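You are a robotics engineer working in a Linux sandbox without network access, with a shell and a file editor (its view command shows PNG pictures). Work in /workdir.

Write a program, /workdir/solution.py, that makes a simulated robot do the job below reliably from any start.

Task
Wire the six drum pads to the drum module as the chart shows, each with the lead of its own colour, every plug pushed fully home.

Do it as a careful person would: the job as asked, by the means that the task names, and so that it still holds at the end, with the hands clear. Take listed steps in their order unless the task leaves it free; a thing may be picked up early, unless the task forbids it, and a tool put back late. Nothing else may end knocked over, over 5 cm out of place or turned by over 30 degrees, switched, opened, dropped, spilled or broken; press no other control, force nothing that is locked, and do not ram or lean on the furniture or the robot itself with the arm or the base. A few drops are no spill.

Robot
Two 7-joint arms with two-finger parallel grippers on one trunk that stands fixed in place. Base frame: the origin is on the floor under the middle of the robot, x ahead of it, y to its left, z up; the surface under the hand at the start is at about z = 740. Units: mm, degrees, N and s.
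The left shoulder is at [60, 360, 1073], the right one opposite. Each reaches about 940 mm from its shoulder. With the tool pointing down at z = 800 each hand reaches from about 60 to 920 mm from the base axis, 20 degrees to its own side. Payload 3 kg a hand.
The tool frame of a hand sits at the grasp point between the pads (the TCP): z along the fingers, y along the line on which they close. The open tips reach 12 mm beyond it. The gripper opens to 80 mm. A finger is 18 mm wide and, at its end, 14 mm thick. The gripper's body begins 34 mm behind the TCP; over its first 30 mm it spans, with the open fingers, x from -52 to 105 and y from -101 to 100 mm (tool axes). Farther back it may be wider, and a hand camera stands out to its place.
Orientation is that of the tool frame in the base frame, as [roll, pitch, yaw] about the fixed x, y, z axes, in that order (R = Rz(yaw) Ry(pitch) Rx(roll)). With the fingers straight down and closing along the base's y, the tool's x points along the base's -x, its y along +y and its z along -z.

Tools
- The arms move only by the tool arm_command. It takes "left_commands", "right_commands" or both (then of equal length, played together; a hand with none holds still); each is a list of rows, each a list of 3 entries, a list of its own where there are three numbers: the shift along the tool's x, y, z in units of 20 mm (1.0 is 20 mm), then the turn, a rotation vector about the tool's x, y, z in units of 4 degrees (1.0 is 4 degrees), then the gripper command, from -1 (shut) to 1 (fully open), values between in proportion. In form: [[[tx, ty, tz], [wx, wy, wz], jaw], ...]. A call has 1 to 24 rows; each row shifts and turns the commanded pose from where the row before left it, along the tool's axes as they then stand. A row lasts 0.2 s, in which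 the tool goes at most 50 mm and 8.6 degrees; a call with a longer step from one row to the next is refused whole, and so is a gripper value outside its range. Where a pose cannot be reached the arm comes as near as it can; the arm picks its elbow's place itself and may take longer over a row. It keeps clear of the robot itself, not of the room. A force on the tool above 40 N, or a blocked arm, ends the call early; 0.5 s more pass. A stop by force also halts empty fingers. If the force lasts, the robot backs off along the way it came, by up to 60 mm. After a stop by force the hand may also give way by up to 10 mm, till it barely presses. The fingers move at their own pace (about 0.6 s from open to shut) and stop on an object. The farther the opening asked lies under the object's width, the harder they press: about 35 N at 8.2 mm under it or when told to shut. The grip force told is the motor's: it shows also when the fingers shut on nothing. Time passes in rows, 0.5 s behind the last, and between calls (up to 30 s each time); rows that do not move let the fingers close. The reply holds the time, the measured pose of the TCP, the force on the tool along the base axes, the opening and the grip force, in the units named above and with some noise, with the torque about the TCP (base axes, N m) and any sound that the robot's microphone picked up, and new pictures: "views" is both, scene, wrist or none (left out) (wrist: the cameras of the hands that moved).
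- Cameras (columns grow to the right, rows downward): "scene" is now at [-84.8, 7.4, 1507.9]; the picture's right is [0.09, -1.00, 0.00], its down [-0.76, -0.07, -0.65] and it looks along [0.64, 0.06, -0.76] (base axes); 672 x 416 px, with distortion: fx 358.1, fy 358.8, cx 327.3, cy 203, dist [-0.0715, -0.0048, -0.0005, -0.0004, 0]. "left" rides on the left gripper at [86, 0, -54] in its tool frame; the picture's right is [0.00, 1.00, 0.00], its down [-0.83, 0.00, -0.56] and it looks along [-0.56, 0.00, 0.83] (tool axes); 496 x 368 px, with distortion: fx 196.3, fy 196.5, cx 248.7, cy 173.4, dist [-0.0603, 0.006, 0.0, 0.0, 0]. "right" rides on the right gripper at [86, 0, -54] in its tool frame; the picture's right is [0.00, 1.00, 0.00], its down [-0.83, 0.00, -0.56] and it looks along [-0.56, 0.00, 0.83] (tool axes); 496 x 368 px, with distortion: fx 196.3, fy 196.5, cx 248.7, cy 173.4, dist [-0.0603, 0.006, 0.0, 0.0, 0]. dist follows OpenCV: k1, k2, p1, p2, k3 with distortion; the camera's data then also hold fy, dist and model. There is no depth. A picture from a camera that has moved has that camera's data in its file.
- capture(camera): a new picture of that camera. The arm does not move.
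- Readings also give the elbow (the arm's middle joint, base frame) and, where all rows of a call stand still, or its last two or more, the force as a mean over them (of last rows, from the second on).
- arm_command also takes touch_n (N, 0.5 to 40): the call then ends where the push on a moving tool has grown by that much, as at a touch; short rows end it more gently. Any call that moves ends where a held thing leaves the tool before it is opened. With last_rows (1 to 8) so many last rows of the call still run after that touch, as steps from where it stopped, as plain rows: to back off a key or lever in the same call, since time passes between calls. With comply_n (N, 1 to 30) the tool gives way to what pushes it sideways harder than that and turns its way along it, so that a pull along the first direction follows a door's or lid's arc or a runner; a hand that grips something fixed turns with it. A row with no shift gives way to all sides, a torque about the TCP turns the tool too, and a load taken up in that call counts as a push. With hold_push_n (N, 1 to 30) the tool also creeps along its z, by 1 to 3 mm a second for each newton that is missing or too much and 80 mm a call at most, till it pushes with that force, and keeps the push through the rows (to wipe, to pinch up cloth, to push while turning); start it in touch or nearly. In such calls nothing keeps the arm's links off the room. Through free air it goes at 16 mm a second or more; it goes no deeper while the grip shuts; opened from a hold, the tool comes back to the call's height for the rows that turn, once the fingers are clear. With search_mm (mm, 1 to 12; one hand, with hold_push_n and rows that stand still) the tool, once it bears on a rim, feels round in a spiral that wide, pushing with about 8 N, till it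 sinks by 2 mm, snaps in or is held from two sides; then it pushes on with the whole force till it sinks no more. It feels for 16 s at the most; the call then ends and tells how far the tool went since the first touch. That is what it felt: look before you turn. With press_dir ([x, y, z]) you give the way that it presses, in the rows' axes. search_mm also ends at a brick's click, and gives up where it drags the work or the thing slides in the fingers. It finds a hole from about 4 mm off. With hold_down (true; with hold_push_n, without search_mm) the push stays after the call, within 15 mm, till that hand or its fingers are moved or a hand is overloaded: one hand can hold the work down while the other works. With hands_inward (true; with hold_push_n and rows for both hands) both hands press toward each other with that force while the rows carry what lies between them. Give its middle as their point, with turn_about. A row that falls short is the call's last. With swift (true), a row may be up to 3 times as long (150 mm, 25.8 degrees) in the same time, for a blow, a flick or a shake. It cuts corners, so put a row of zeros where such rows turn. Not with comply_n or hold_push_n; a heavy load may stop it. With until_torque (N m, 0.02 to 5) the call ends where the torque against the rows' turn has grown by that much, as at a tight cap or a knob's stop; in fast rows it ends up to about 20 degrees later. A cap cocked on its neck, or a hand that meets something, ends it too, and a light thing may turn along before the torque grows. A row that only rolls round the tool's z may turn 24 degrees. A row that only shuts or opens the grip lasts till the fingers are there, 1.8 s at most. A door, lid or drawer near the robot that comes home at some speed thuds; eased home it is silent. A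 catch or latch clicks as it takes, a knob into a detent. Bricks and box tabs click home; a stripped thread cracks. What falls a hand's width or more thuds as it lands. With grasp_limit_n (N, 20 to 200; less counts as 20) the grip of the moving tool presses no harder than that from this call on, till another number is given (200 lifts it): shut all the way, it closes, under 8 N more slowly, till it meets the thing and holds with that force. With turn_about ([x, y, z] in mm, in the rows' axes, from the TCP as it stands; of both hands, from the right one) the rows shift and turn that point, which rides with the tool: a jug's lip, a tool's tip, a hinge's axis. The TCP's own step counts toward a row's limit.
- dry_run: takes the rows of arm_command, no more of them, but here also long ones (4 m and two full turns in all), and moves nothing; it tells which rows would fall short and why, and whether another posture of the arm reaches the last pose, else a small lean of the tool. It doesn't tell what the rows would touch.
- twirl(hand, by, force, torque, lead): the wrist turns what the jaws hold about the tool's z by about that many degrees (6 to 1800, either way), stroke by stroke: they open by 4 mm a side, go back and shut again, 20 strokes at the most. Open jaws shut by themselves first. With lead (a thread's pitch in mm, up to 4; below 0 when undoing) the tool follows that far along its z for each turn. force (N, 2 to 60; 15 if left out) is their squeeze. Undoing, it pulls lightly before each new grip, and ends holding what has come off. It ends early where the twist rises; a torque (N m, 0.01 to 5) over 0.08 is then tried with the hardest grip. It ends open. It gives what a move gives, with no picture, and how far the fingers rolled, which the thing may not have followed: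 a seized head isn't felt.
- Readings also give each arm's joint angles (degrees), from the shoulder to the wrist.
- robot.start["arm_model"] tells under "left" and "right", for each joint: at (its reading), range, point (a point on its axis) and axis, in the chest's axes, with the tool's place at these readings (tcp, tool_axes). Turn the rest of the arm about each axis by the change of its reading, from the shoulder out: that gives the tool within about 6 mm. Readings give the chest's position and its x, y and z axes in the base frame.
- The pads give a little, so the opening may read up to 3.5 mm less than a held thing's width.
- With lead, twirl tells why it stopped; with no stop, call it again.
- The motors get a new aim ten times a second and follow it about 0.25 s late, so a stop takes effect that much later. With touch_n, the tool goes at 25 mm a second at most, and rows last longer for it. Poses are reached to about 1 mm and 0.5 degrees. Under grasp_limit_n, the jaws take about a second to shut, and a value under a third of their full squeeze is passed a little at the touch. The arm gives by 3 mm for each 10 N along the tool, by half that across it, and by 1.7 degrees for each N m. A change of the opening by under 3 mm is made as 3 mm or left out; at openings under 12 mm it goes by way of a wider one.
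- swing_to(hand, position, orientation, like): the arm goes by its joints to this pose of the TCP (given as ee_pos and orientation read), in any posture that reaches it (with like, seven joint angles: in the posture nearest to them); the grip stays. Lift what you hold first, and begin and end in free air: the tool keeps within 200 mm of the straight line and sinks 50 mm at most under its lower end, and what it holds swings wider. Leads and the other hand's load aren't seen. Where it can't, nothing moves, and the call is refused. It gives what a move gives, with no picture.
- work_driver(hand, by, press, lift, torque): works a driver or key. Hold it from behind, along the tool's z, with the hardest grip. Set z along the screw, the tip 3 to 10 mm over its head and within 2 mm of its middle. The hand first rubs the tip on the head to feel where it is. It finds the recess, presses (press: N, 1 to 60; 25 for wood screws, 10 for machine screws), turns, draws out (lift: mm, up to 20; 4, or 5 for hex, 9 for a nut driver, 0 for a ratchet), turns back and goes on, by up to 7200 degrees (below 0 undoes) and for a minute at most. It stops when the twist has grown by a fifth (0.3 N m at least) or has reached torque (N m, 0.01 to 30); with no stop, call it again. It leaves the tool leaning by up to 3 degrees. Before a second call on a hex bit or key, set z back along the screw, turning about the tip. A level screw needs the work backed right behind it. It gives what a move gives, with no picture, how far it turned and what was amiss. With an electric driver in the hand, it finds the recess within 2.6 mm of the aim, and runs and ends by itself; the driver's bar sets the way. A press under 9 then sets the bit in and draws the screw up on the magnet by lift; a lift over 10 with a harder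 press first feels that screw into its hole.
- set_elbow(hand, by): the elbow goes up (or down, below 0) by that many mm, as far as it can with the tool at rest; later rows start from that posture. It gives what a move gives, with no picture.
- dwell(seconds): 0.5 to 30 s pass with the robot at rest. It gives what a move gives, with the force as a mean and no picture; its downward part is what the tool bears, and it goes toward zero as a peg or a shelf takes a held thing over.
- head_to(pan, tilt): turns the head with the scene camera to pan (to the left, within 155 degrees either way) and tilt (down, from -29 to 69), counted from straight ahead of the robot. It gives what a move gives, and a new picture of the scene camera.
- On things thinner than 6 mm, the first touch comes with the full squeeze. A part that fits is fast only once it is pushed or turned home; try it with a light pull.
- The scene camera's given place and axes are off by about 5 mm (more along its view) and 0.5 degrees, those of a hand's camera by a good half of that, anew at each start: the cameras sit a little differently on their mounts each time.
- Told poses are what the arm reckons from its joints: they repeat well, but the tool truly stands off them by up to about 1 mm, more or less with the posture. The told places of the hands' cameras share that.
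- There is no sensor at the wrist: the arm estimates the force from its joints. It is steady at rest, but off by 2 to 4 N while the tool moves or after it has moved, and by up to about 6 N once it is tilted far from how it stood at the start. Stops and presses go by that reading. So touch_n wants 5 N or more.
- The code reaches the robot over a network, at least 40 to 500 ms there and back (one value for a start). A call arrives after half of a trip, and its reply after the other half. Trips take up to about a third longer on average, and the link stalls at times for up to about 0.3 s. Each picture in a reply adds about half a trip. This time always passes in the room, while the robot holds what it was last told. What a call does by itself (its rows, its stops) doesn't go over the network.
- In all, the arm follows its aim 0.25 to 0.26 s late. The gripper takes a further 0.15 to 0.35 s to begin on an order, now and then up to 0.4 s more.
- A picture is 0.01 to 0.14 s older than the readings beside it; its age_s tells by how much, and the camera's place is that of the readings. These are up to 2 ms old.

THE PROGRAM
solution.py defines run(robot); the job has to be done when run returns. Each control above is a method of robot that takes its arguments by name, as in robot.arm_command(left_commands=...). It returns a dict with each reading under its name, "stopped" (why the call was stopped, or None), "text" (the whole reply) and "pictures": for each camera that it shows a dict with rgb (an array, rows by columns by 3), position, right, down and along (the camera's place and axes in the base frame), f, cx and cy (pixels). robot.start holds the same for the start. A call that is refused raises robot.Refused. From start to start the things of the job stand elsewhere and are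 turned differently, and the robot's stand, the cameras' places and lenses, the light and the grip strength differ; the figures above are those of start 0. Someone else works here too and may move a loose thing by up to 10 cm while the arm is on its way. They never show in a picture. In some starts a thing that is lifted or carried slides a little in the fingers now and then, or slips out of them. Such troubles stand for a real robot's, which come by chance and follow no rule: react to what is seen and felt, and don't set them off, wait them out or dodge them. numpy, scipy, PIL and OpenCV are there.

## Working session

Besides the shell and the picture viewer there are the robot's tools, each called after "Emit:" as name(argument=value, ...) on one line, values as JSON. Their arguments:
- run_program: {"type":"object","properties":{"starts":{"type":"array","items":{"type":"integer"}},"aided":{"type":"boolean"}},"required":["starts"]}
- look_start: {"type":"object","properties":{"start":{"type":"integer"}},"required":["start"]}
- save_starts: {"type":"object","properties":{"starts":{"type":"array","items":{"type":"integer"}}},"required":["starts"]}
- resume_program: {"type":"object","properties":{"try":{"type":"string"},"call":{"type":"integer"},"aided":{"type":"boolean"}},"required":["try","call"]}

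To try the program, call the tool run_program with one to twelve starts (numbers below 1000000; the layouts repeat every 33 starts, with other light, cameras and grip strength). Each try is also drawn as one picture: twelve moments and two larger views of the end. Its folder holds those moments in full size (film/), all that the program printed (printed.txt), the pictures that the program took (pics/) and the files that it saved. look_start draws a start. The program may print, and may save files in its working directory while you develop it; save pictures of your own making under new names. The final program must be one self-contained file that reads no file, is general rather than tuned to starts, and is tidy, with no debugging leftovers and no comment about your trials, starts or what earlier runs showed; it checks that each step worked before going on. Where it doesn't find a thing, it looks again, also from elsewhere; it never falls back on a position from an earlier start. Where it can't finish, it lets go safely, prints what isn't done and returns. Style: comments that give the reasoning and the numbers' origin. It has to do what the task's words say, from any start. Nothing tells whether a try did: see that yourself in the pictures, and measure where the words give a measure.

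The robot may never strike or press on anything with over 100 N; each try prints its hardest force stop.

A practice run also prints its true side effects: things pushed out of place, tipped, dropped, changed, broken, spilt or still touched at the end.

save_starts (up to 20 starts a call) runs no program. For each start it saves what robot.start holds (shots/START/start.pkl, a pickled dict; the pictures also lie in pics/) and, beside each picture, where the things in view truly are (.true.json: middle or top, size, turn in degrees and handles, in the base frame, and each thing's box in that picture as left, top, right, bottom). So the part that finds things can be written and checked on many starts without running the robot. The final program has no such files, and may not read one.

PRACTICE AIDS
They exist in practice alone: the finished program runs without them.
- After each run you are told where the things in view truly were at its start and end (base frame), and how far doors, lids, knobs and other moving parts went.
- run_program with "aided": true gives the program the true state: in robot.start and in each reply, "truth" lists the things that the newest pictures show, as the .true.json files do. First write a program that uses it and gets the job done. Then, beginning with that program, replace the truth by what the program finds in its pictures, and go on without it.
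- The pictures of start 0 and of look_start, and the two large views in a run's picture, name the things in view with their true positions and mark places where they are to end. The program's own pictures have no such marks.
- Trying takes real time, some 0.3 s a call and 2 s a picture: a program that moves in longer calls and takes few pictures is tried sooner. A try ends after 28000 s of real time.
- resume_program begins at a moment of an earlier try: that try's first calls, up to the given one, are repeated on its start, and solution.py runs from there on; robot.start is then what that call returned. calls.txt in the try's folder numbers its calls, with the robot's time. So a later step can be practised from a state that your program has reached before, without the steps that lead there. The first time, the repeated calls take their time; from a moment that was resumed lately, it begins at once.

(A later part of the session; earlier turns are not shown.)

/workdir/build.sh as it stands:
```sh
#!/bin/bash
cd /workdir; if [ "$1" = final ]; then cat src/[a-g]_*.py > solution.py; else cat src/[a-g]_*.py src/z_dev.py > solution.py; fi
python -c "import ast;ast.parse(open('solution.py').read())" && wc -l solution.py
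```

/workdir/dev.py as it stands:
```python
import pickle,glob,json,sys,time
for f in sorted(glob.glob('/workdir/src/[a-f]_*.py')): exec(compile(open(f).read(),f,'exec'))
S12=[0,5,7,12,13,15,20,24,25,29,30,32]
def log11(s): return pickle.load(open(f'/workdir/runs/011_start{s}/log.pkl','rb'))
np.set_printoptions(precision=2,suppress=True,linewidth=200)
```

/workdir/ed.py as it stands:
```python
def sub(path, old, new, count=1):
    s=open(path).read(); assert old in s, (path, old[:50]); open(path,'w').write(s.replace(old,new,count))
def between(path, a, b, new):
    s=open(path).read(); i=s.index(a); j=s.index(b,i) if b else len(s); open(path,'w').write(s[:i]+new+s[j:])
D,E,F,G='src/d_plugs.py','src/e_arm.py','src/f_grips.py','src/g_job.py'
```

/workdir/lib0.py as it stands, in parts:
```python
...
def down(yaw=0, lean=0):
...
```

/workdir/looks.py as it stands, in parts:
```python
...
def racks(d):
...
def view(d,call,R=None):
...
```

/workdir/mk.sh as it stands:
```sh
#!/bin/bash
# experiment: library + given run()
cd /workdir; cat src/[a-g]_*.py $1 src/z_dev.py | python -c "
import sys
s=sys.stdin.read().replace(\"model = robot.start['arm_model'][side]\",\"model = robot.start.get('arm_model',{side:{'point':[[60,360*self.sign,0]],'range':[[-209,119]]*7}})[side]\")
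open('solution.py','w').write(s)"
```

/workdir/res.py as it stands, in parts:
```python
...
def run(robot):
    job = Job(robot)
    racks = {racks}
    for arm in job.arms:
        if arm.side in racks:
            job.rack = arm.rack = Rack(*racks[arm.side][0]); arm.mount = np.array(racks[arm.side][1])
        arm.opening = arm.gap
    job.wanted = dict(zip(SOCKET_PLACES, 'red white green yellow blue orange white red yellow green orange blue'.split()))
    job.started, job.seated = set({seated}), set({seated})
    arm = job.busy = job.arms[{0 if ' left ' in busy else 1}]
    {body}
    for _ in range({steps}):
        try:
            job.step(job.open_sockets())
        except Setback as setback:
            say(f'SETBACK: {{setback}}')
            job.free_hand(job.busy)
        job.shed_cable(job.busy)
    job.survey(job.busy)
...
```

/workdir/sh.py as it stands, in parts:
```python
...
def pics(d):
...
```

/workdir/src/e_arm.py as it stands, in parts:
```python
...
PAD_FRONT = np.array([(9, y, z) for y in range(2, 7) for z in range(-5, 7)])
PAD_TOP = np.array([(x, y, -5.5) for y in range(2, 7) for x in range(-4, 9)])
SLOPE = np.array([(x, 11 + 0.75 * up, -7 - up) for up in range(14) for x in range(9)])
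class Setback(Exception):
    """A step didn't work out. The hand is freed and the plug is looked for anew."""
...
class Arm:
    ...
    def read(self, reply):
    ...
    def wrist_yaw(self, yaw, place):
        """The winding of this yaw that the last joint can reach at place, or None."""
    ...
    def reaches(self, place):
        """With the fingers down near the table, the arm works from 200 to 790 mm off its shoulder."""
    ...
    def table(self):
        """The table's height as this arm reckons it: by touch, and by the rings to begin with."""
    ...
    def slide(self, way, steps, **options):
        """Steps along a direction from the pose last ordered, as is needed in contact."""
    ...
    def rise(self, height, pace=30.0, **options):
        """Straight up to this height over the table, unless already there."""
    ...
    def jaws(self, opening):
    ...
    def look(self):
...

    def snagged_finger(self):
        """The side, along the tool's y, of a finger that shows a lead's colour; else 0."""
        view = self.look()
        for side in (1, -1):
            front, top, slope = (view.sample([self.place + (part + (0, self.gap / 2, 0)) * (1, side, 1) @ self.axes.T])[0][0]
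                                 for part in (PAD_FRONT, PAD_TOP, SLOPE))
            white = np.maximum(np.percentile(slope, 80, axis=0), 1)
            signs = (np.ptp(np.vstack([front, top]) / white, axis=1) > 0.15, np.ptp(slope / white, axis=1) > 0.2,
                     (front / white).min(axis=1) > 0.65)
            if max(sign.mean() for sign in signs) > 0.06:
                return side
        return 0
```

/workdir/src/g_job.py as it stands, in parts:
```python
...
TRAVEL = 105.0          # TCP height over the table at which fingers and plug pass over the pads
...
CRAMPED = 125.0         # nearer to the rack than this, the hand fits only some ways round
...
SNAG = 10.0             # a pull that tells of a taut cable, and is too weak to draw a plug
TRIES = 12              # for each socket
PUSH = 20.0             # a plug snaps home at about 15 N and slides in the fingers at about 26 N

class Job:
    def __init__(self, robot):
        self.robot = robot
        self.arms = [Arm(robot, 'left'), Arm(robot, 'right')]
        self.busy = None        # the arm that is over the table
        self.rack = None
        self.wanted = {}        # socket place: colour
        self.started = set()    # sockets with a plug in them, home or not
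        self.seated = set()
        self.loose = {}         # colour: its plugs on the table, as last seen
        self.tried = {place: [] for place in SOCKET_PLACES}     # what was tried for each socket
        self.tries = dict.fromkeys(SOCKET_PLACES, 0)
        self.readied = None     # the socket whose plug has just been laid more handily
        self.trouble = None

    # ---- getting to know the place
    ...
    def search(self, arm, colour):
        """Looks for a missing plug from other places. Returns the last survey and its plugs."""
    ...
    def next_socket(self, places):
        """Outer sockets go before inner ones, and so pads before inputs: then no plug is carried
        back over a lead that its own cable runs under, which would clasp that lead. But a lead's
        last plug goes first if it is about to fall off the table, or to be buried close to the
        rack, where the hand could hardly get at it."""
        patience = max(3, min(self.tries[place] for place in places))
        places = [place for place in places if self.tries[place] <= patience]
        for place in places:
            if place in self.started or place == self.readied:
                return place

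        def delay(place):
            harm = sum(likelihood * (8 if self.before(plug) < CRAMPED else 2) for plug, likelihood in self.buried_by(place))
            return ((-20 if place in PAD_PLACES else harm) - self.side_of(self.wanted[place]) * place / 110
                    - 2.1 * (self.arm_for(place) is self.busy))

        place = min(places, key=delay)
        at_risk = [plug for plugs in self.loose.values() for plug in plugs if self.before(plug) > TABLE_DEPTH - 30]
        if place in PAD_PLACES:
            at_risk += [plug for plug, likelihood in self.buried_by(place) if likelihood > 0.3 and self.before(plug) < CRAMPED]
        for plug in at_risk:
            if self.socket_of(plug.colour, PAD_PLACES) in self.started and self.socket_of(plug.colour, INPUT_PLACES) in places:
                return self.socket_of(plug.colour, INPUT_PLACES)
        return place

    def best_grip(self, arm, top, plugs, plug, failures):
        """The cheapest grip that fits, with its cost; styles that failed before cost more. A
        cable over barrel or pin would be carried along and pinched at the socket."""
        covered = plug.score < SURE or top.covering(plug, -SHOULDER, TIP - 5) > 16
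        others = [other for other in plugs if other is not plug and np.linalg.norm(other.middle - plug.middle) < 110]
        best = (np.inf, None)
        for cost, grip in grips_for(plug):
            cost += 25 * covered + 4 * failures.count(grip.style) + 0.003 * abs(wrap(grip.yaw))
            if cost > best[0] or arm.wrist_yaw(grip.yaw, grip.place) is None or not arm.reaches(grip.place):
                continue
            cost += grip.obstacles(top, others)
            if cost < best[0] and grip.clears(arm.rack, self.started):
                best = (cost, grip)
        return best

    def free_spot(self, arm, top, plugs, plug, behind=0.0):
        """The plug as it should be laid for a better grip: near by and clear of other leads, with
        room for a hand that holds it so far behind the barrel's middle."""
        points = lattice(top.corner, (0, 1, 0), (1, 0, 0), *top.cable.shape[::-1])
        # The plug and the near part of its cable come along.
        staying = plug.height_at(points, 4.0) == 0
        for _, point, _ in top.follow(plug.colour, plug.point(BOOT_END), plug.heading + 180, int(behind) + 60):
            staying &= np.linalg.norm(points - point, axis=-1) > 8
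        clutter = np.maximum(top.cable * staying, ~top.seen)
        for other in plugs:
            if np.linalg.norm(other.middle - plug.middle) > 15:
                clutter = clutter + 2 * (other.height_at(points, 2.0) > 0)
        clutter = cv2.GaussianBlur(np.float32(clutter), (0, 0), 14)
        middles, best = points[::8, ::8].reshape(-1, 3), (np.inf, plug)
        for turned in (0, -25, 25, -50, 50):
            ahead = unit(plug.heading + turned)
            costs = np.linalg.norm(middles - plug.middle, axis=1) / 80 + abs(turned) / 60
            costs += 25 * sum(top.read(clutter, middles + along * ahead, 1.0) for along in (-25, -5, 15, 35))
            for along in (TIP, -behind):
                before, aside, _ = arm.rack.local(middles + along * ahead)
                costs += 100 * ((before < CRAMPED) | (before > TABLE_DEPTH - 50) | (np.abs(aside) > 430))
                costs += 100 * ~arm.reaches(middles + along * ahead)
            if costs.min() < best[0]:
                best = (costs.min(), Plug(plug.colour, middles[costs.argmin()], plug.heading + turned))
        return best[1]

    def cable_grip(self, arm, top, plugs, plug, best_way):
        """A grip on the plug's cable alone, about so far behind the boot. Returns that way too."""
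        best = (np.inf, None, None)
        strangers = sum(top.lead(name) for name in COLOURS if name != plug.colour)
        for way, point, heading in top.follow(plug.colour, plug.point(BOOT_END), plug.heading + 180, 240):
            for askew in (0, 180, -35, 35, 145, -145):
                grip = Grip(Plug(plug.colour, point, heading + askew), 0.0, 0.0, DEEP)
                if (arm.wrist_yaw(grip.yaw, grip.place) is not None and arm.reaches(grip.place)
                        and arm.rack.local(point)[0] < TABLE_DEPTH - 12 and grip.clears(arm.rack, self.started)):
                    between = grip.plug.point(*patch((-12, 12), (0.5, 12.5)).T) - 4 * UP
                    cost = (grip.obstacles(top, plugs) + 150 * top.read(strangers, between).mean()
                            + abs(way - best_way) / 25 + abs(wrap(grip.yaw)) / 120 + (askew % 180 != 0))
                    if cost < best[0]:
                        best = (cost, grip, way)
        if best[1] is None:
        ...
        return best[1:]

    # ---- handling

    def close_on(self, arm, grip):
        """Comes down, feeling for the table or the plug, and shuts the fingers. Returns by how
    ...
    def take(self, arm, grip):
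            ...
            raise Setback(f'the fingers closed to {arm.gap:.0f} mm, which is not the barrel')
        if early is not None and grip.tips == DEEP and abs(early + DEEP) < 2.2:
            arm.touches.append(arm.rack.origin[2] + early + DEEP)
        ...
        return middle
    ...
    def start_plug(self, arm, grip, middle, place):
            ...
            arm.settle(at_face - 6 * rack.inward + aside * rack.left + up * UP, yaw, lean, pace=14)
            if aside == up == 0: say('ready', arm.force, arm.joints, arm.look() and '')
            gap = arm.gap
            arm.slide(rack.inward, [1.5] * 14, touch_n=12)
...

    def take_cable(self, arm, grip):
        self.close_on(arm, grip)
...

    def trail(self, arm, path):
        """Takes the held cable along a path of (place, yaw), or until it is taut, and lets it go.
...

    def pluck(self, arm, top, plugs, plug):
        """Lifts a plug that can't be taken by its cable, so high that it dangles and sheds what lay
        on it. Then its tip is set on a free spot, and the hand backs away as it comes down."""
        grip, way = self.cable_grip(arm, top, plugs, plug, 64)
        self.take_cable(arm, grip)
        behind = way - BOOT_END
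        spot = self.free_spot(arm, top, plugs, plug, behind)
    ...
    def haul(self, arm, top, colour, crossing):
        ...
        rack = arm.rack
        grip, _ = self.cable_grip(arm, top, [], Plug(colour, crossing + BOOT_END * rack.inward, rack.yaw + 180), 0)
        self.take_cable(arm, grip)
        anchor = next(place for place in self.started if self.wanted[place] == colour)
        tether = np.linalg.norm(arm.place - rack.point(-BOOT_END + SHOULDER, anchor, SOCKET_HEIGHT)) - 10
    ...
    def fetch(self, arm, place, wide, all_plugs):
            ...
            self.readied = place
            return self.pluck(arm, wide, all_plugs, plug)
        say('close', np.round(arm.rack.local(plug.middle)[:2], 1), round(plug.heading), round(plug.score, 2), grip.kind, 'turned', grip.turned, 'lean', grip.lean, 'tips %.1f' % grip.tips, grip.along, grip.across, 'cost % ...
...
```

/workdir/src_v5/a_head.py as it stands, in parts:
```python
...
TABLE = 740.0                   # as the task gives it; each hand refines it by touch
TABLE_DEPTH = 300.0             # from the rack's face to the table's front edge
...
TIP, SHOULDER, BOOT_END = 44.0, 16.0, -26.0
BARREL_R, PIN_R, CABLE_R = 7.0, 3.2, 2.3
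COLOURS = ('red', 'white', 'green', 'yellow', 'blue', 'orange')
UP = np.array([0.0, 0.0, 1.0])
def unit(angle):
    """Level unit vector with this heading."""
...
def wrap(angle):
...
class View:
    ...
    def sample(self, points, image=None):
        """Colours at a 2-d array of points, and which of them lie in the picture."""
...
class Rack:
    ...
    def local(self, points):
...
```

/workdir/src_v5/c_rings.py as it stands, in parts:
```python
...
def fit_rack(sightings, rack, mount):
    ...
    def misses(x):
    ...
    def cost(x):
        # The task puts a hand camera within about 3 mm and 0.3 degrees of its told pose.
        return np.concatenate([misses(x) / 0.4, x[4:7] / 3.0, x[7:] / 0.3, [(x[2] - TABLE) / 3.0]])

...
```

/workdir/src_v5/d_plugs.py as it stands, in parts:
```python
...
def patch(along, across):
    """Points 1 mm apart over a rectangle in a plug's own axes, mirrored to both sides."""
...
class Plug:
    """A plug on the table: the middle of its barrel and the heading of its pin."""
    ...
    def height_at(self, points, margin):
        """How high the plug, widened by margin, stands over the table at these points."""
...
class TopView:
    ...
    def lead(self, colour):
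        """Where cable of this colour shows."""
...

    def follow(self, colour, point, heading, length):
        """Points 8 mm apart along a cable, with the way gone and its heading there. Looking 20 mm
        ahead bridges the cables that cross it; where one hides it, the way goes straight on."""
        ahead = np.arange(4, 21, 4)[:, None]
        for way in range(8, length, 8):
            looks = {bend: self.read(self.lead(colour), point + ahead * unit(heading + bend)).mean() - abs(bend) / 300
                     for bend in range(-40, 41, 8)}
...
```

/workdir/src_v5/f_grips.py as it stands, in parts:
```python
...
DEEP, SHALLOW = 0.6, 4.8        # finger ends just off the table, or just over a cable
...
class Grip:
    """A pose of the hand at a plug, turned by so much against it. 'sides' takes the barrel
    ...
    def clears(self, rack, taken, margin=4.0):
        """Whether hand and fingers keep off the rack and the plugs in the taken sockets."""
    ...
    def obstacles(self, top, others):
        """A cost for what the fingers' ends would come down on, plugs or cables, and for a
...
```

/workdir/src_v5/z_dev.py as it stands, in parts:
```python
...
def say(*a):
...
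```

```bash
cd /workdir && cat > t19.py <<'E'
# finger test on past pictures: score for the plain templates and for the best of some shifts
from looks import *
CAM=np.array([86,0,-54.]); CA=np.array([[0,1,0],[-0.83,0,-0.56],[-0.56,0,0.83]]).T
u,_,vt=np.linalg.svd(CA); CA=u@vt
def score(view,place,axes,gap,side,shift):
    front, top, slope = (view.sample([place + ((part + (0, gap / 2, 0)) * (1, side, 1)+shift) @ axes.T])[0][0] for part in (PAD_FRONT, PAD_TOP, SLOPE))
    white = np.maximum(np.percentile(slope, 80, axis=0), 1)
    signs = (np.ptp(np.vstack([front, top]) / white, axis=1) > 0.15, np.ptp(slope / white, axis=1) > 0.2, (front / white).min(axis=1) > 0.65)
    return max(s.mean() for s in signs)
SH=[(0,y,z) for y in (0,-1.5,1.5) for z in (0,-2,2,-4,4)]
res=[]
for d in sorted(glob.glob('runs/024_*')+['runs/022_start33']):
    R=racks(d); state={}; P=dict(sh.pics(d))
    for l in open(d+'/calls.log'):
        w=l.split(); n=int(w[0])
        m=re.search(r'\} (left|right) \d+ \[(.*?)\] \[(.*?)\] \[(.*?)\] (\S+)',l)
        if m: state[m[1]]=(np.array(eval(m[2])),Rotation.from_euler('xyz',eval(m[3]),degrees=True).as_matrix(),float(m[5]))
        if w[1]=='swing_to': state={}
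        if w[1]=='capture' and n in P:
            s='left' if 'left' in l else 'right'
            if s not in state or s not in R: continue
            place,axes,gap=state[s]
            if gap<20 or place[2]<840 or 30<gap<32: continue
            v,_=view(d,n,R)
            sc=np.array([[score(v,place,axes,gap,side,np.array(t)) for t in SH] for side in (1,-1)])
            res.append((d,n,P[n],sc))
pickle.dump(res,open('hang2.pkl','wb'))
for d in sorted({r[0] for r in res}):
    a=np.array([r[3][:,0].max() for r in res if r[0]==d]); b=np.array([r[3].min(axis=1).max() for r in res if r[0]==d])
    print(d,len(a),'plain >.06: %d max %.2f | shifted >.03: %d >.06: %d max %.2f'%((a>.06).sum(),a.max(),(b>.03).sum(),(b>.06).sum(),b.max()))
print([(r[1],round(r[3][:,0].max(),2),round(r[3].min(axis=1).max(),2)) for r in res if 'start33' in r[0] and r[3][:,0].max()>.04])
E
python t19.py | sed 's/np.float64//g' | cut -c1-1500
```

```text
runs/022_start33 84 plain >.06: 38 max 0.79 | shifted >.03: 38 >.06: 33 max 0.48
runs/024_start102 63 plain >.06: 0 max 0.00 | shifted >.03: 0 >.06: 0 max 0.00
runs/024_start103 57 plain >.06: 0 max 0.00 | shifted >.03: 0 >.06: 0 max 0.00
runs/024_start104 60 plain >.06: 0 max 0.00 | shifted >.03: 0 >.06: 0 max 0.00
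runs/024_start106 58 plain >.06: 0 max 0.00 | shifted >.03: 0 >.06: 0 max 0.00
runs/024_start107 59 plain >.06: 0 max 0.00 | shifted >.03: 0 >.06: 0 max 0.00
runs/024_start108 65 plain >.06: 0 max 0.00 | shifted >.03: 0 >.06: 0 max 0.00
runs/024_start109 60 plain >.06: 0 max 0.00 | shifted >.03: 0 >.06: 0 max 0.00
runs/024_start110 85 plain >.06: 0 max 0.00 | shifted >.03: 0 >.06: 0 max 0.00
runs/024_start111 70 plain >.06: 18 max 0.17 | shifted >.03: 0 >.06: 0 max 0.00
runs/024_start112 55 plain >.06: 0 max 0.00 | shifted >.03: 0 >.06: 0 max 0.00
runs/024_start114 94 plain >.06: 0 max 0.00 | shifted >.03: 0 >.06: 0 max 0.00
runs/024_start115 63 plain >.06: 0 max 0.00 | shifted >.03: 0 >.06: 0 max 0.00
[(149, (0.29), (0.06)), (151, (0.29), (0.25)), (460, (0.41), (0.24)), (462, (0.79), (0.48)), (464, (0.64), (0.25)), (471, (0.23), (0.09)), (473, (0.35), (0.12)), (475, (0.37), (0.13)), (477, (0.26), (0.09)), (479, (0.4), (0.13)), (481, (0.3), (0.12)), (483, (0.34), (0.1)), (485, (0.3), (0.12)), (487, (0.37), (0.12)), (489, (0.3), (0.13)), (491, (0.37), (0.11)), (493, (0.31), (0.09)), (495, (0.34), (0.1)), (497, (0.33), (0.09)), (499, (0.39), (0.13)), (501, (0.3), (0.08)), (503, (0.36), (0.11)), (505, (0.3), (0.06)), (507, (0.33), (0.09)), (509, (0.29), (0.06)), (511, (0.34), (0.1)), (513, (0.22), (0.05)), (515, (0.37), (0.11)), (517, (0.25), (0.05)), (519, (0.33), (0.09)), (521, (0.26), (0.05)), (523, (0.33), (0.09)), (525, (0.26), (0.05)), (527, (0.29), (0.07)), (529, (0.22), (0.07)), (531, (0.29), (0.06)), (533, (0.24), (0.04)), (535, (0.26), (0.06))]
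```

```bash
cd /workdir && cp -r src src_v6 && cat > p5.py <<'E'
from ed import *
between(E,'    def snagged_finger(self):',None,'''    def snagged_finger(self):
        """The side, along the tool's y, of a finger that shows a lead's colour; else 0. The
        camera's place is known to a few millimetres only, so the cleanest fit counts."""
        view = self.look()

        def stain(side, shift):
            front, top, slope = (view.sample([self.place + (part + shift + (0, self.gap / 2, 0)) * (1, side, 1) @ self.axes.T])[0][0]
                                 for part in (PAD_FRONT, PAD_TOP, SLOPE))
            white = np.maximum(np.percentile(slope, 80, axis=0), 1)
            return max(np.mean(np.ptp(np.vstack([front, top]) / white, axis=1) > 0.15),
                       np.mean(np.ptp(slope / white, axis=1) > 0.2), np.mean((front / white).min(axis=1) > 0.65))

        for side in (1, -1):
            if min(stain(side, (0, y, z)) for y in (0, -1.5, 1.5) for z in range(-4, 5, 2)) > 0.03:
                return side
        return 0
''')
sub('src/c_rings.py','[(x[2] - TABLE) / 3.0]','[(x[2] - TABLE) / 1.5]')
sub(G,"grip.tips == DEEP and abs(early + DEEP) < 2.2:","grip.tips == DEEP and early + DEEP < 2.2:")
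sub(G,"patience = max(3, min","patience = max(TRIES // 2, min")
sub(G,"TRIES = 12 ","TRIES = 14 ")
sub(G,"""        self.trouble = None
""","""        self.misses = []        # where the fingers have lately failed to get hold of a cable
        self.trouble = None
""")
between(G,'    def cable_grip(self','    # ---- handling','''    def cable_grips(self, arm, top, plugs, plug, best_way):
        """Grips on the plug's cable alone, at best so far behind the boot, as (cost, grip, way)."""
        strangers = sum(top.lead(name) for name in COLOURS if name != plug.colour)
        for way, point, heading in top.follow(plug, 330):
            missed = sum(np.linalg.norm(point - miss) < 25 for miss in self.misses)
            for askew in (0, 180, -35, 35, 145, -145):
                grip = Grip(Plug(plug.colour, point, heading + askew), 0.0, 0.0, DEEP)
                if self.fits(arm, grip) and arm.rack.local(point)[0] < TABLE_DEPTH - 12:
                    between = grip.plug.point(*patch((-12, 12), (0.5, 12.5)).T) - 4 * UP
                    yield (grip.obstacles(top, plugs) + 150 * top.read(strangers, between).mean() + 6 * missed
                           + abs(way - best_way) / 25 + abs(wrap(grip.yaw)) / 120 + (askew % 180 != 0), grip, way)

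    def rakes(self, arm, top, plugs, plug):
        """Places for the shut fingers between the rack and a cable that runs along it, as (cost,
        grip, way). They should come down on nothing, and have a clear lane outwards."""
        rack = arm.rack
        for way, point, heading in top.follow(plug, 200):
            before, along, _ = rack.local(point)
            grip = Grip(Plug(plug.colour, point + 17 * rack.inward, rack.yaw), 0.0, 23.0, DEEP)
            grip.opening = 0.0
            if before < CRAMPED - 20 and abs(unit(heading) @ rack.left) > 0.6 and self.fits(arm, grip):
                lane = grip.plug.point(*np.vstack([patch((-8, 8), (0.5, 20)), patch((-70, -26), (0.5, 16))]).T)
                on_plug = np.mean([other.height_at(lane, 1.0) > 0 for other in plugs + [plug]], axis=1).sum()
                missed = sum(np.linalg.norm(point - miss) < 25 for miss in self.misses)
                yield 6 + 100 * on_plug + 50 * top.read(top.cable, lane).mean() + 6 * missed + abs(way - 50) / 25, grip, way

''')
sub(G,"""    def best_grip(self""",'''    def fits(self, arm, grip):
        return (arm.wrist_yaw(grip.yaw, grip.place) is not None and arm.reaches(grip.place)
                and grip.clears(arm.rack, self.started))

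    def best_grip(self''')
sub(G,"""            if cost > best[0] or arm.wrist_yaw(grip.yaw, grip.place) is None or not arm.reaches(grip.place):
                continue
            cost += grip.obstacles(top, others)
            if cost < best[0] and grip.clears(arm.rack, self.started):
                best = (cost, grip)
""","""            if cost < best[0] and self.fits(arm, grip):
                best = min(best, (cost + grip.obstacles(top, others), grip), key=cheapness)
""")
sub(G,"""

class Job:""",'''

def cheapness(option):
    return option[0]


class Job:''')
sub(G,"top.follow(plug.colour, plug.point(BOOT_END), plug.heading + 180, int(behind) + 60)","top.follow(plug, int(behind) + 60)")
sub(D,'''    def follow(self, colour, point, heading, length):
        """Points 8 mm apart along a cable, with the way gone and its heading there. Looking 20 mm
        ahead bridges the cables that cross it; where one hides it, the way goes straight on."""
''','''    def follow(self, plug, length):
        """Points 8 mm apart along a plug's cable, with the way gone and its heading there. Looking
        20 mm ahead bridges the cables that cross it; where one hides it, the way goes straight on."""
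        point, heading = plug.point(BOOT_END), plug.heading + 180
''')
sub(D,"self.read(self.lead(colour), point + ahead","self.read(self.lead(plug.colour), point + ahead")
between(G,'    def take_cable(self','    def trail(','''    def take_cable(self, arm, top, grip):
        """A cable that rides on another lies higher than it seemed, somewhere along the line of
        sight. So the fingers try again up that line, by less than a pad's height at a time."""
        self.misses.append(grip.plug.middle)
        self.close_on(arm, grip)
        sight = top.eye - grip.plug.middle
        for _ in range(2):
            if arm.gap < CABLE_R:
                arm.jaws(grip.opening)
                arm.slide(sight / sight[2], [7, 7], touch_n=SNAG)
                arm.jaws(0.0)
                say('higher', arm.gap)
        if not CABLE_R < arm.gap < 3 * CABLE_R:
            raise Setback('the fingers missed the cable')
        self.misses.clear()

''')
sub(G,'''    def pluck(self, arm, top, plugs, plug):
        """Lifts a plug that can't be taken by its cable, so high that it dangles and sheds what lay
        on it. Then its tip is set on a free spot, and the hand backs away as it comes down."""
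        grip, way = self.cable_grip(arm, top, plugs, plug, 64)
        self.take_cable(arm, grip)
''','''    def uncover(self, arm, top, plugs, plug):
        """Gets a plug that can't be taken as it lies into the open, by its cable."""
        options = [*self.cable_grips(arm, top, plugs, plug, 64), *self.rakes(arm, top, plugs, plug)]
        if not options:
            raise Setback(f'the {plug.colour} lead lies out of reach')
        cost, grip, way = min(options, key=cheapness)
        say('DRAG' if grip.opening else 'RAKE', np.round(arm.rack.local(plug.middle)[:2]), round(plug.heading), 'at', way, round(grip.yaw), 'cost %.1f' % cost)
        if grip.opening:
            self.pluck(arm, top, plugs, plug, grip, way)
        else:
            self.rake(arm, grip)

    def rake(self, arm, grip):
        """Draws a cable away from the rack with the shut fingers, just over the table."""
        self.misses.append(grip.plug.point(-17))
        self.close_on(arm, grip)
        arm.slide(-arm.rack.inward, [5] * int((CRAMPED + 10 - self.before(grip.plug)) / 5), touch_n=SNAG)
        say('  raked', np.round(arm.rack.local(arm.place)), arm.force)
        # The leaning fingers overhang the cable, and have to leave it before they rise.
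        arm.slide(arm.rack.inward, [5] * 3, touch_n=SNAG)
        arm.rise(TRAVEL, pace=15, touch_n=SNAG)

    def pluck(self, arm, top, plugs, plug, grip, way):
        """Lifts a plug by its cable, so high that it dangles and sheds what lay on it. Then its
        tip is set on a free spot, and the hand backs away as it comes down."""
        self.take_cable(arm, top, grip)
''')
sub(G,'''        grip, _ = self.cable_grip(arm, top, [], Plug(colour, crossing + BOOT_END * rack.inward, rack.yaw + 180), 0)
        self.take_cable(arm, grip)
''','''        options = list(self.cable_grips(arm, top, [], Plug(colour, crossing + BOOT_END * rack.inward, rack.yaw + 180), 0))
        if not options:
            raise Setback(f'the {colour} lead hangs out of reach')
        self.take_cable(arm, top, min(options, key=cheapness)[1])
''')
sub(G,"return self.pluck(arm, wide, all_plugs, plug)","return self.uncover(arm, wide, all_plugs, plug)")
E
python p5.py && ./build.sh && python res.py 024_start114 398 5 && grep -n 'c397\|c398\|c399' runs/024_start114/log.txt | head -3
```

```text
1417 solution.py
153:  693 c397 SEATED yellow 18.0
```

Emit:
resume_program(try="runs/024_start114", call=398)

```text
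start 114: the program ran to its end; ended at 776 s after 45 calls; force stops 0; side effects: none; picture: runs/025_start114/film.png
truly, at the start (base frame, mm): red lead middle [632.0, 420.0, 744.0]; red plug middle [589.0, 244.0, 747.0], turned 169.0 degrees; red plug middle [631.0, 239.0, 747.0], turned 9.0 degrees; white lead middle [417.0, 354.0, 743.0]; white plug middle [419.0, 172.0, 747.0], turned 13.0 degrees; white plug middle [461.0, 178.0, 747.0], turned -177.0 degrees; green lead middle [600.0, 306.0, 743.0]; green plug middle [556.0, 130.0, 747.0], turned 1.0 degrees; green plug middle [597.0, 124.0, 747.0], turned 166.0 degrees; yellow lead middle [443.0, -185.0, 743.0]; yellow plug middle [416.0, -5.0, 747.0], turned 177.0 degrees; yellow plug middle [458.0, -4.0, 747.0], turned 176.0 degrees; blue lead middle [562.0, -174.0, 746.0]; blue plug middle [574.0, -2.0, 747.0], turned 1.0 degrees; blue plug middle [619.0, 2.0, 747.0], turned -17.0 degrees; orange lead middle [534.0, -208.0, 744.0]
truly, at the end (base frame, mm): red lead middle [547.0, 303.0, 763.0]; red plug middle [663.0, 139.0, 776.0], turned -90.0 degrees; red plug middle [663.0, 475.0, 776.0], turned 89.0 degrees; white lead middle [499.0, 270.0, 755.0]; white plug middle [663.0, 365.0, 776.0], turned 100.0 degrees; white plug middle [663.0, 175.0, 776.0], turned -85.0 degrees; green lead middle [551.0, 228.0, 757.0]; green plug middle [663.0, 255.0, 776.0], turned -114.0 degrees; green plug middle [663.0, 67.0, 776.0], turned -89.0 degrees; yellow lead middle [501.0, 7.0, 753.0]; yellow plug middle [663.0, -85.0, 776.0], turned 87.0 degrees; yellow plug middle [663.0, 103.0, 776.0], turned 88.0 degrees; blue lead middle [558.0, -163.0, 763.0]; blue plug middle [663.0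, -5.0, 776.0], turned -90.0 degrees; blue plug middle [663.0, -195.0, 776.0], turned -90.0 degrees; orange lead middle [532.0, -143.0, 787.0]
CRASH
```

```bash
cd /workdir && cut -c1-150 runs/025_start114/log.txt | head -32; python shp.py '025_start114' 0.75 -8:
```

```text
  698 c2 swung [-24.2, -25.6, 0.1, 148.1, 0.3, 57.6, -24.4] [-0.1 -0.1 -0.1]
  702 c4 swung [11.9, 12.1, 0.8, 117.3, 4.5, 70.2, 10.5] [ 0.3 -0.5  0.3]
  702 c5 turn -18.0
  702 c5 green -18.0 [(array([71., 46.]), -99, 0.59)] 28.3
  707 c7 pluck cost 48.5 cover 54 score 0.68
  707 c7 RAKE [70. 49.] -99 at 56 0 cost 6.2
  717 c12 touch True early -1.5 [-1.2  1.5 -1.7]
  719 c14 gap 0.0
  723 c15   raked [136. 130.  16.] [-0.9 -0.4 -0.3]
  734 c20 swung [13.6, 12.1, -1.0, 117.3, 4.7, 70.2, 10.1] [-0.2  0.4 -0.3]
  734 c21 turn -18.0
  734 c21 green -18.0 [(array([142.,  44.]), -92, 0.91)] 0.3
  740 c23 close [141.6  44.6] -92 0.89 sides turned 0.0 lean 0.0 tips 0.6 -4.0 0.0 cost 0.3
  749 c28 touch True early -1.5 [-2.  -0.6 -0.2]
  751 c30 gap 13.5
  762 c37 ready [-2.3  0.2 -0.4] [28.3, 38.9, -0.6, 108.3, 1.4, 32.8, 26.8] 
  765 c38 fed [14.6 -0.2 -0.2] [-5.6 -1.1  0.8]
  768 c39   push -0.0 [25.1 -0.3 40.5] [-12.2   0.2   1. ] 13.5  
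  770 c40   push 2.0 [19.8 -0.6 40.9] [-20.2   1.6   1.2] 13.5 snap 
  775 c44 SEATED green -18.0
  775 c45 CRASH Traceback (most recent call last):
  File "solution.py", line 1436, in run
    try: _run(_Spy(robot))
         ~~~~^^^^^^^^^^^^^
  File "solution.py", line 1407, in run
    job.step(job.open_sockets())
    ~~~~~~~~^^^^^^^^^^^^^^^^^^^^
  File "solution.py", line 1313, in step
    place = self.next_socket(places)
  File "solution.py", line 899, in next_socket
    patience = max(TRIES // 2, min(self.tries[place] for place in places))
                               ~~~^^^^^^^^^^^^^^^^^^^^^^^^^^^^^^^^^^^^^^^
8
```

View /workdir/v/a.png

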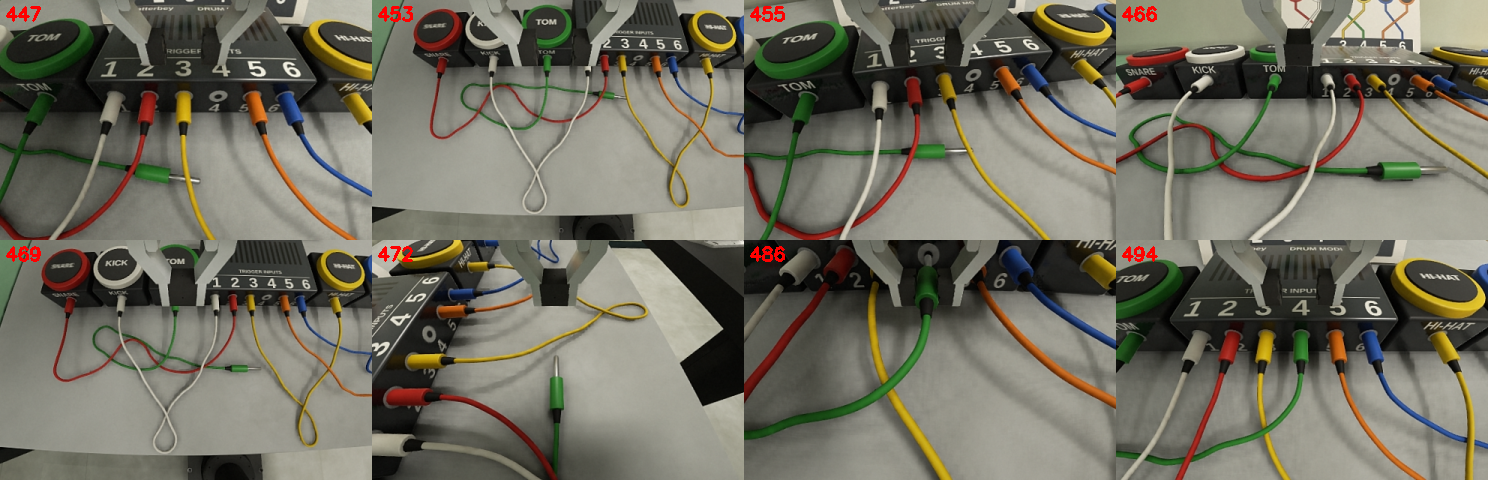

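```bash
cd /workdir && sed -i 's/    for _ in range({steps}):/    for _ in range({steps}):\n        if not job.open_sockets(): break/' res.py && python res.py 024_start110 394 6
```

```text
(no output)
```

Emit:
resume_program(try="runs/024_start110", call=394)

```text
start 110: the program ran to its end; ended at 770 s after 57 calls; force stops 0; side effects: none; picture: runs/026_start110/film.png
truly, at the start (base frame, mm): red lead middle [566.0, 288.0, 743.0]; red plug middle [551.0, 113.0, 747.0], turned 74.0 degrees; red plug middle [592.0, 106.0, 747.0], turned 167.0 degrees; white lead middle [424.0, 350.0, 744.0]; white plug middle [366.0, 178.0, 747.0], turned -8.0 degrees; white plug middle [407.0, 169.0, 747.0], turned -6.0 degrees; green lead middle [444.0, 369.0, 745.0]; green plug middle [453.0, 190.0, 747.0], turned -156.0 degrees; green plug middle [494.0, 193.0, 747.0], turned -166.0 degrees; yellow lead middle [402.0, -109.0, 743.0]; yellow plug middle [384.0, 68.0, 747.0], turned -176.0 degrees; yellow plug middle [426.0, 73.0, 747.0], turned -176.0 degrees; blue lead middle [572.0, -255.0, 744.0]; blue plug middle [536.0, -80.0, 747.0], turned 12.0 degrees; blue plug middle [578.0, -73.0, 747.0], turned -173.0 degrees; orange lead middle [543.0, -227.0, 743.0]
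truly, at the end (base frame, mm): red lead middle [469.0, 231.0, 758.0]; red plug middle [613.0, 89.0, 776.0], turned 94.0 degrees; red plug middle [613.0, 425.0, 776.0], turned 91.0 degrees; white lead middle [451.0, 227.0, 756.0]; white plug middle [613.0, 315.0, 776.0], turned 92.0 degrees; white plug middle [613.0, 125.0, 776.0], turned 94.0 degrees; green lead middle [450.0, 136.0, 754.0]; green plug middle [613.0, 17.0, 776.0], turned 90.0 degrees; green plug middle [613.0, 205.0, 776.0], turned -100.0 degrees; yellow lead middle [451.0, -40.0, 754.0]; yellow plug middle [613.0, -135.0, 776.0], turned 90.0 degrees; yellow plug middle [613.0, 53.0, 776.0], turned 89.0 degrees; blue lead middle [511.0, -212.0, 753.0]; blue plug middle [613.0, -55.0, 776.0], turned 90.0 degrees; blue plug middle [613.0, -245.0, 776.0], turned 89.0 degrees; orange lead middle [533.0, -223.0, 758.0]
```

```bash
cd /workdir && cut -c1-150 runs/026_start110/log.txt | head -40; python shp.py '026_start110' 0.75 -8:
```

```text
  657 c2 turn -18.0
  657 c2 green -18.0 [(array([ 53., -28.]), -39, 0.78)] inf
  662 c4 pluck cost inf cover 2 score 0.88
  662 c4 DRAG [ 55. -23.] -44 at 64 -95 cost 4.6
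  672 c8 touch True early -1.5 [-1.4  0.5  2.8]
  674 c10 gap 0.0
  678 c13 higher 3.7
  678 c13   spot [178.  54.] -44
  698 c17   trail [244. 116.  42.] [-1.5  2.  -0.5] 3.7
  704 c21 shed 1 35
  721 c28 turn -18.0
  721 c28 green -18.0 [(array([169.,  55.]), -95, 0.85)] 0.3
  726 c30 close [170.   54.4] -94 0.94 sides turned 0.0 lean 0.0 tips 0.6 -4.0 0.0 cost 0.3
  736 c35 touch True early -1.6 [-0.5  1.5  1. ]
  738 c37 gap 13.3
  746 c42 ready [-0.9 -0.3 -0.6] [28.7, 37.1, 5.2, 112.1, -5.7, 31.3, 37.5] 
  748 c43 fed [ 1.  -0.4 -0.1] [-1.2 -0.8  0. ]
  756 c48 fed [ 7.5 -0.7  3.7] [-2.3  0.2  0. ]
  759 c49   push -4.77464829275686 [30.2 -0.6 39.1] [-20.2   1.8  -0.8] 13.3  
  761 c50   push -6.77464829275686 [17.8 -0.8 38. ] [-11.1   0.7  -5.1] 13.3 snap 
  767 c54 SEATED green -18.0
8
```

View /workdir/v/a.png

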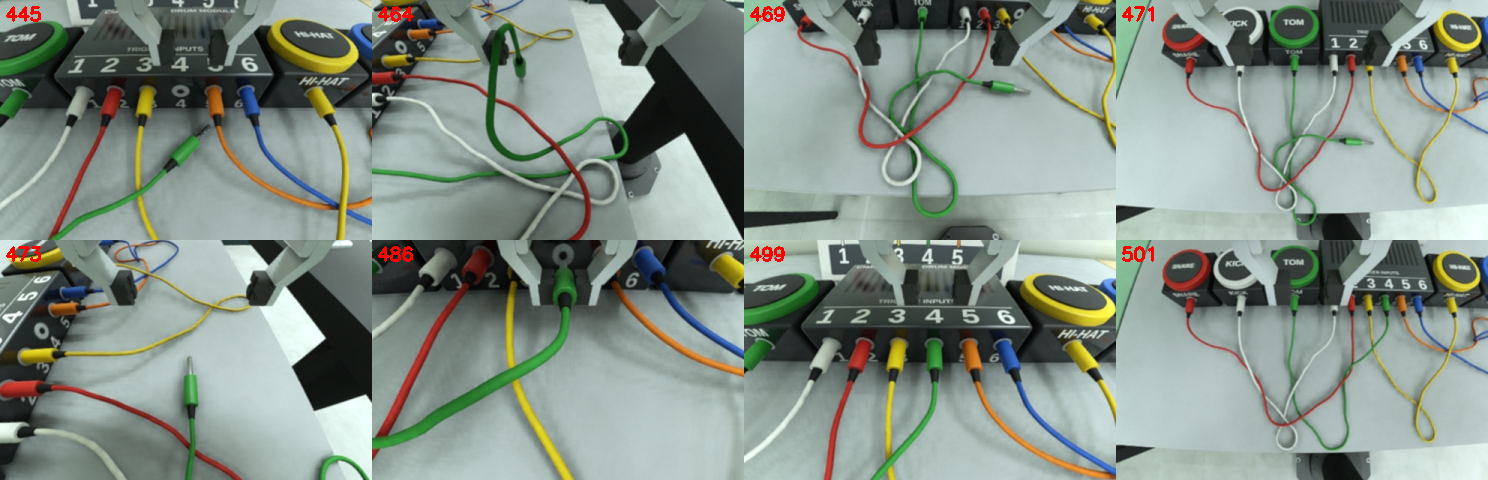

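```bash
cd /workdir && python - <<'E'
from ed import *
sub(G,"            if aside == up == 0: say('ready', arm.force, arm.joints, arm.look() and '')\n","")
E
./build.sh && cp -r src src_v7
```

```text
1416 solution.py
```

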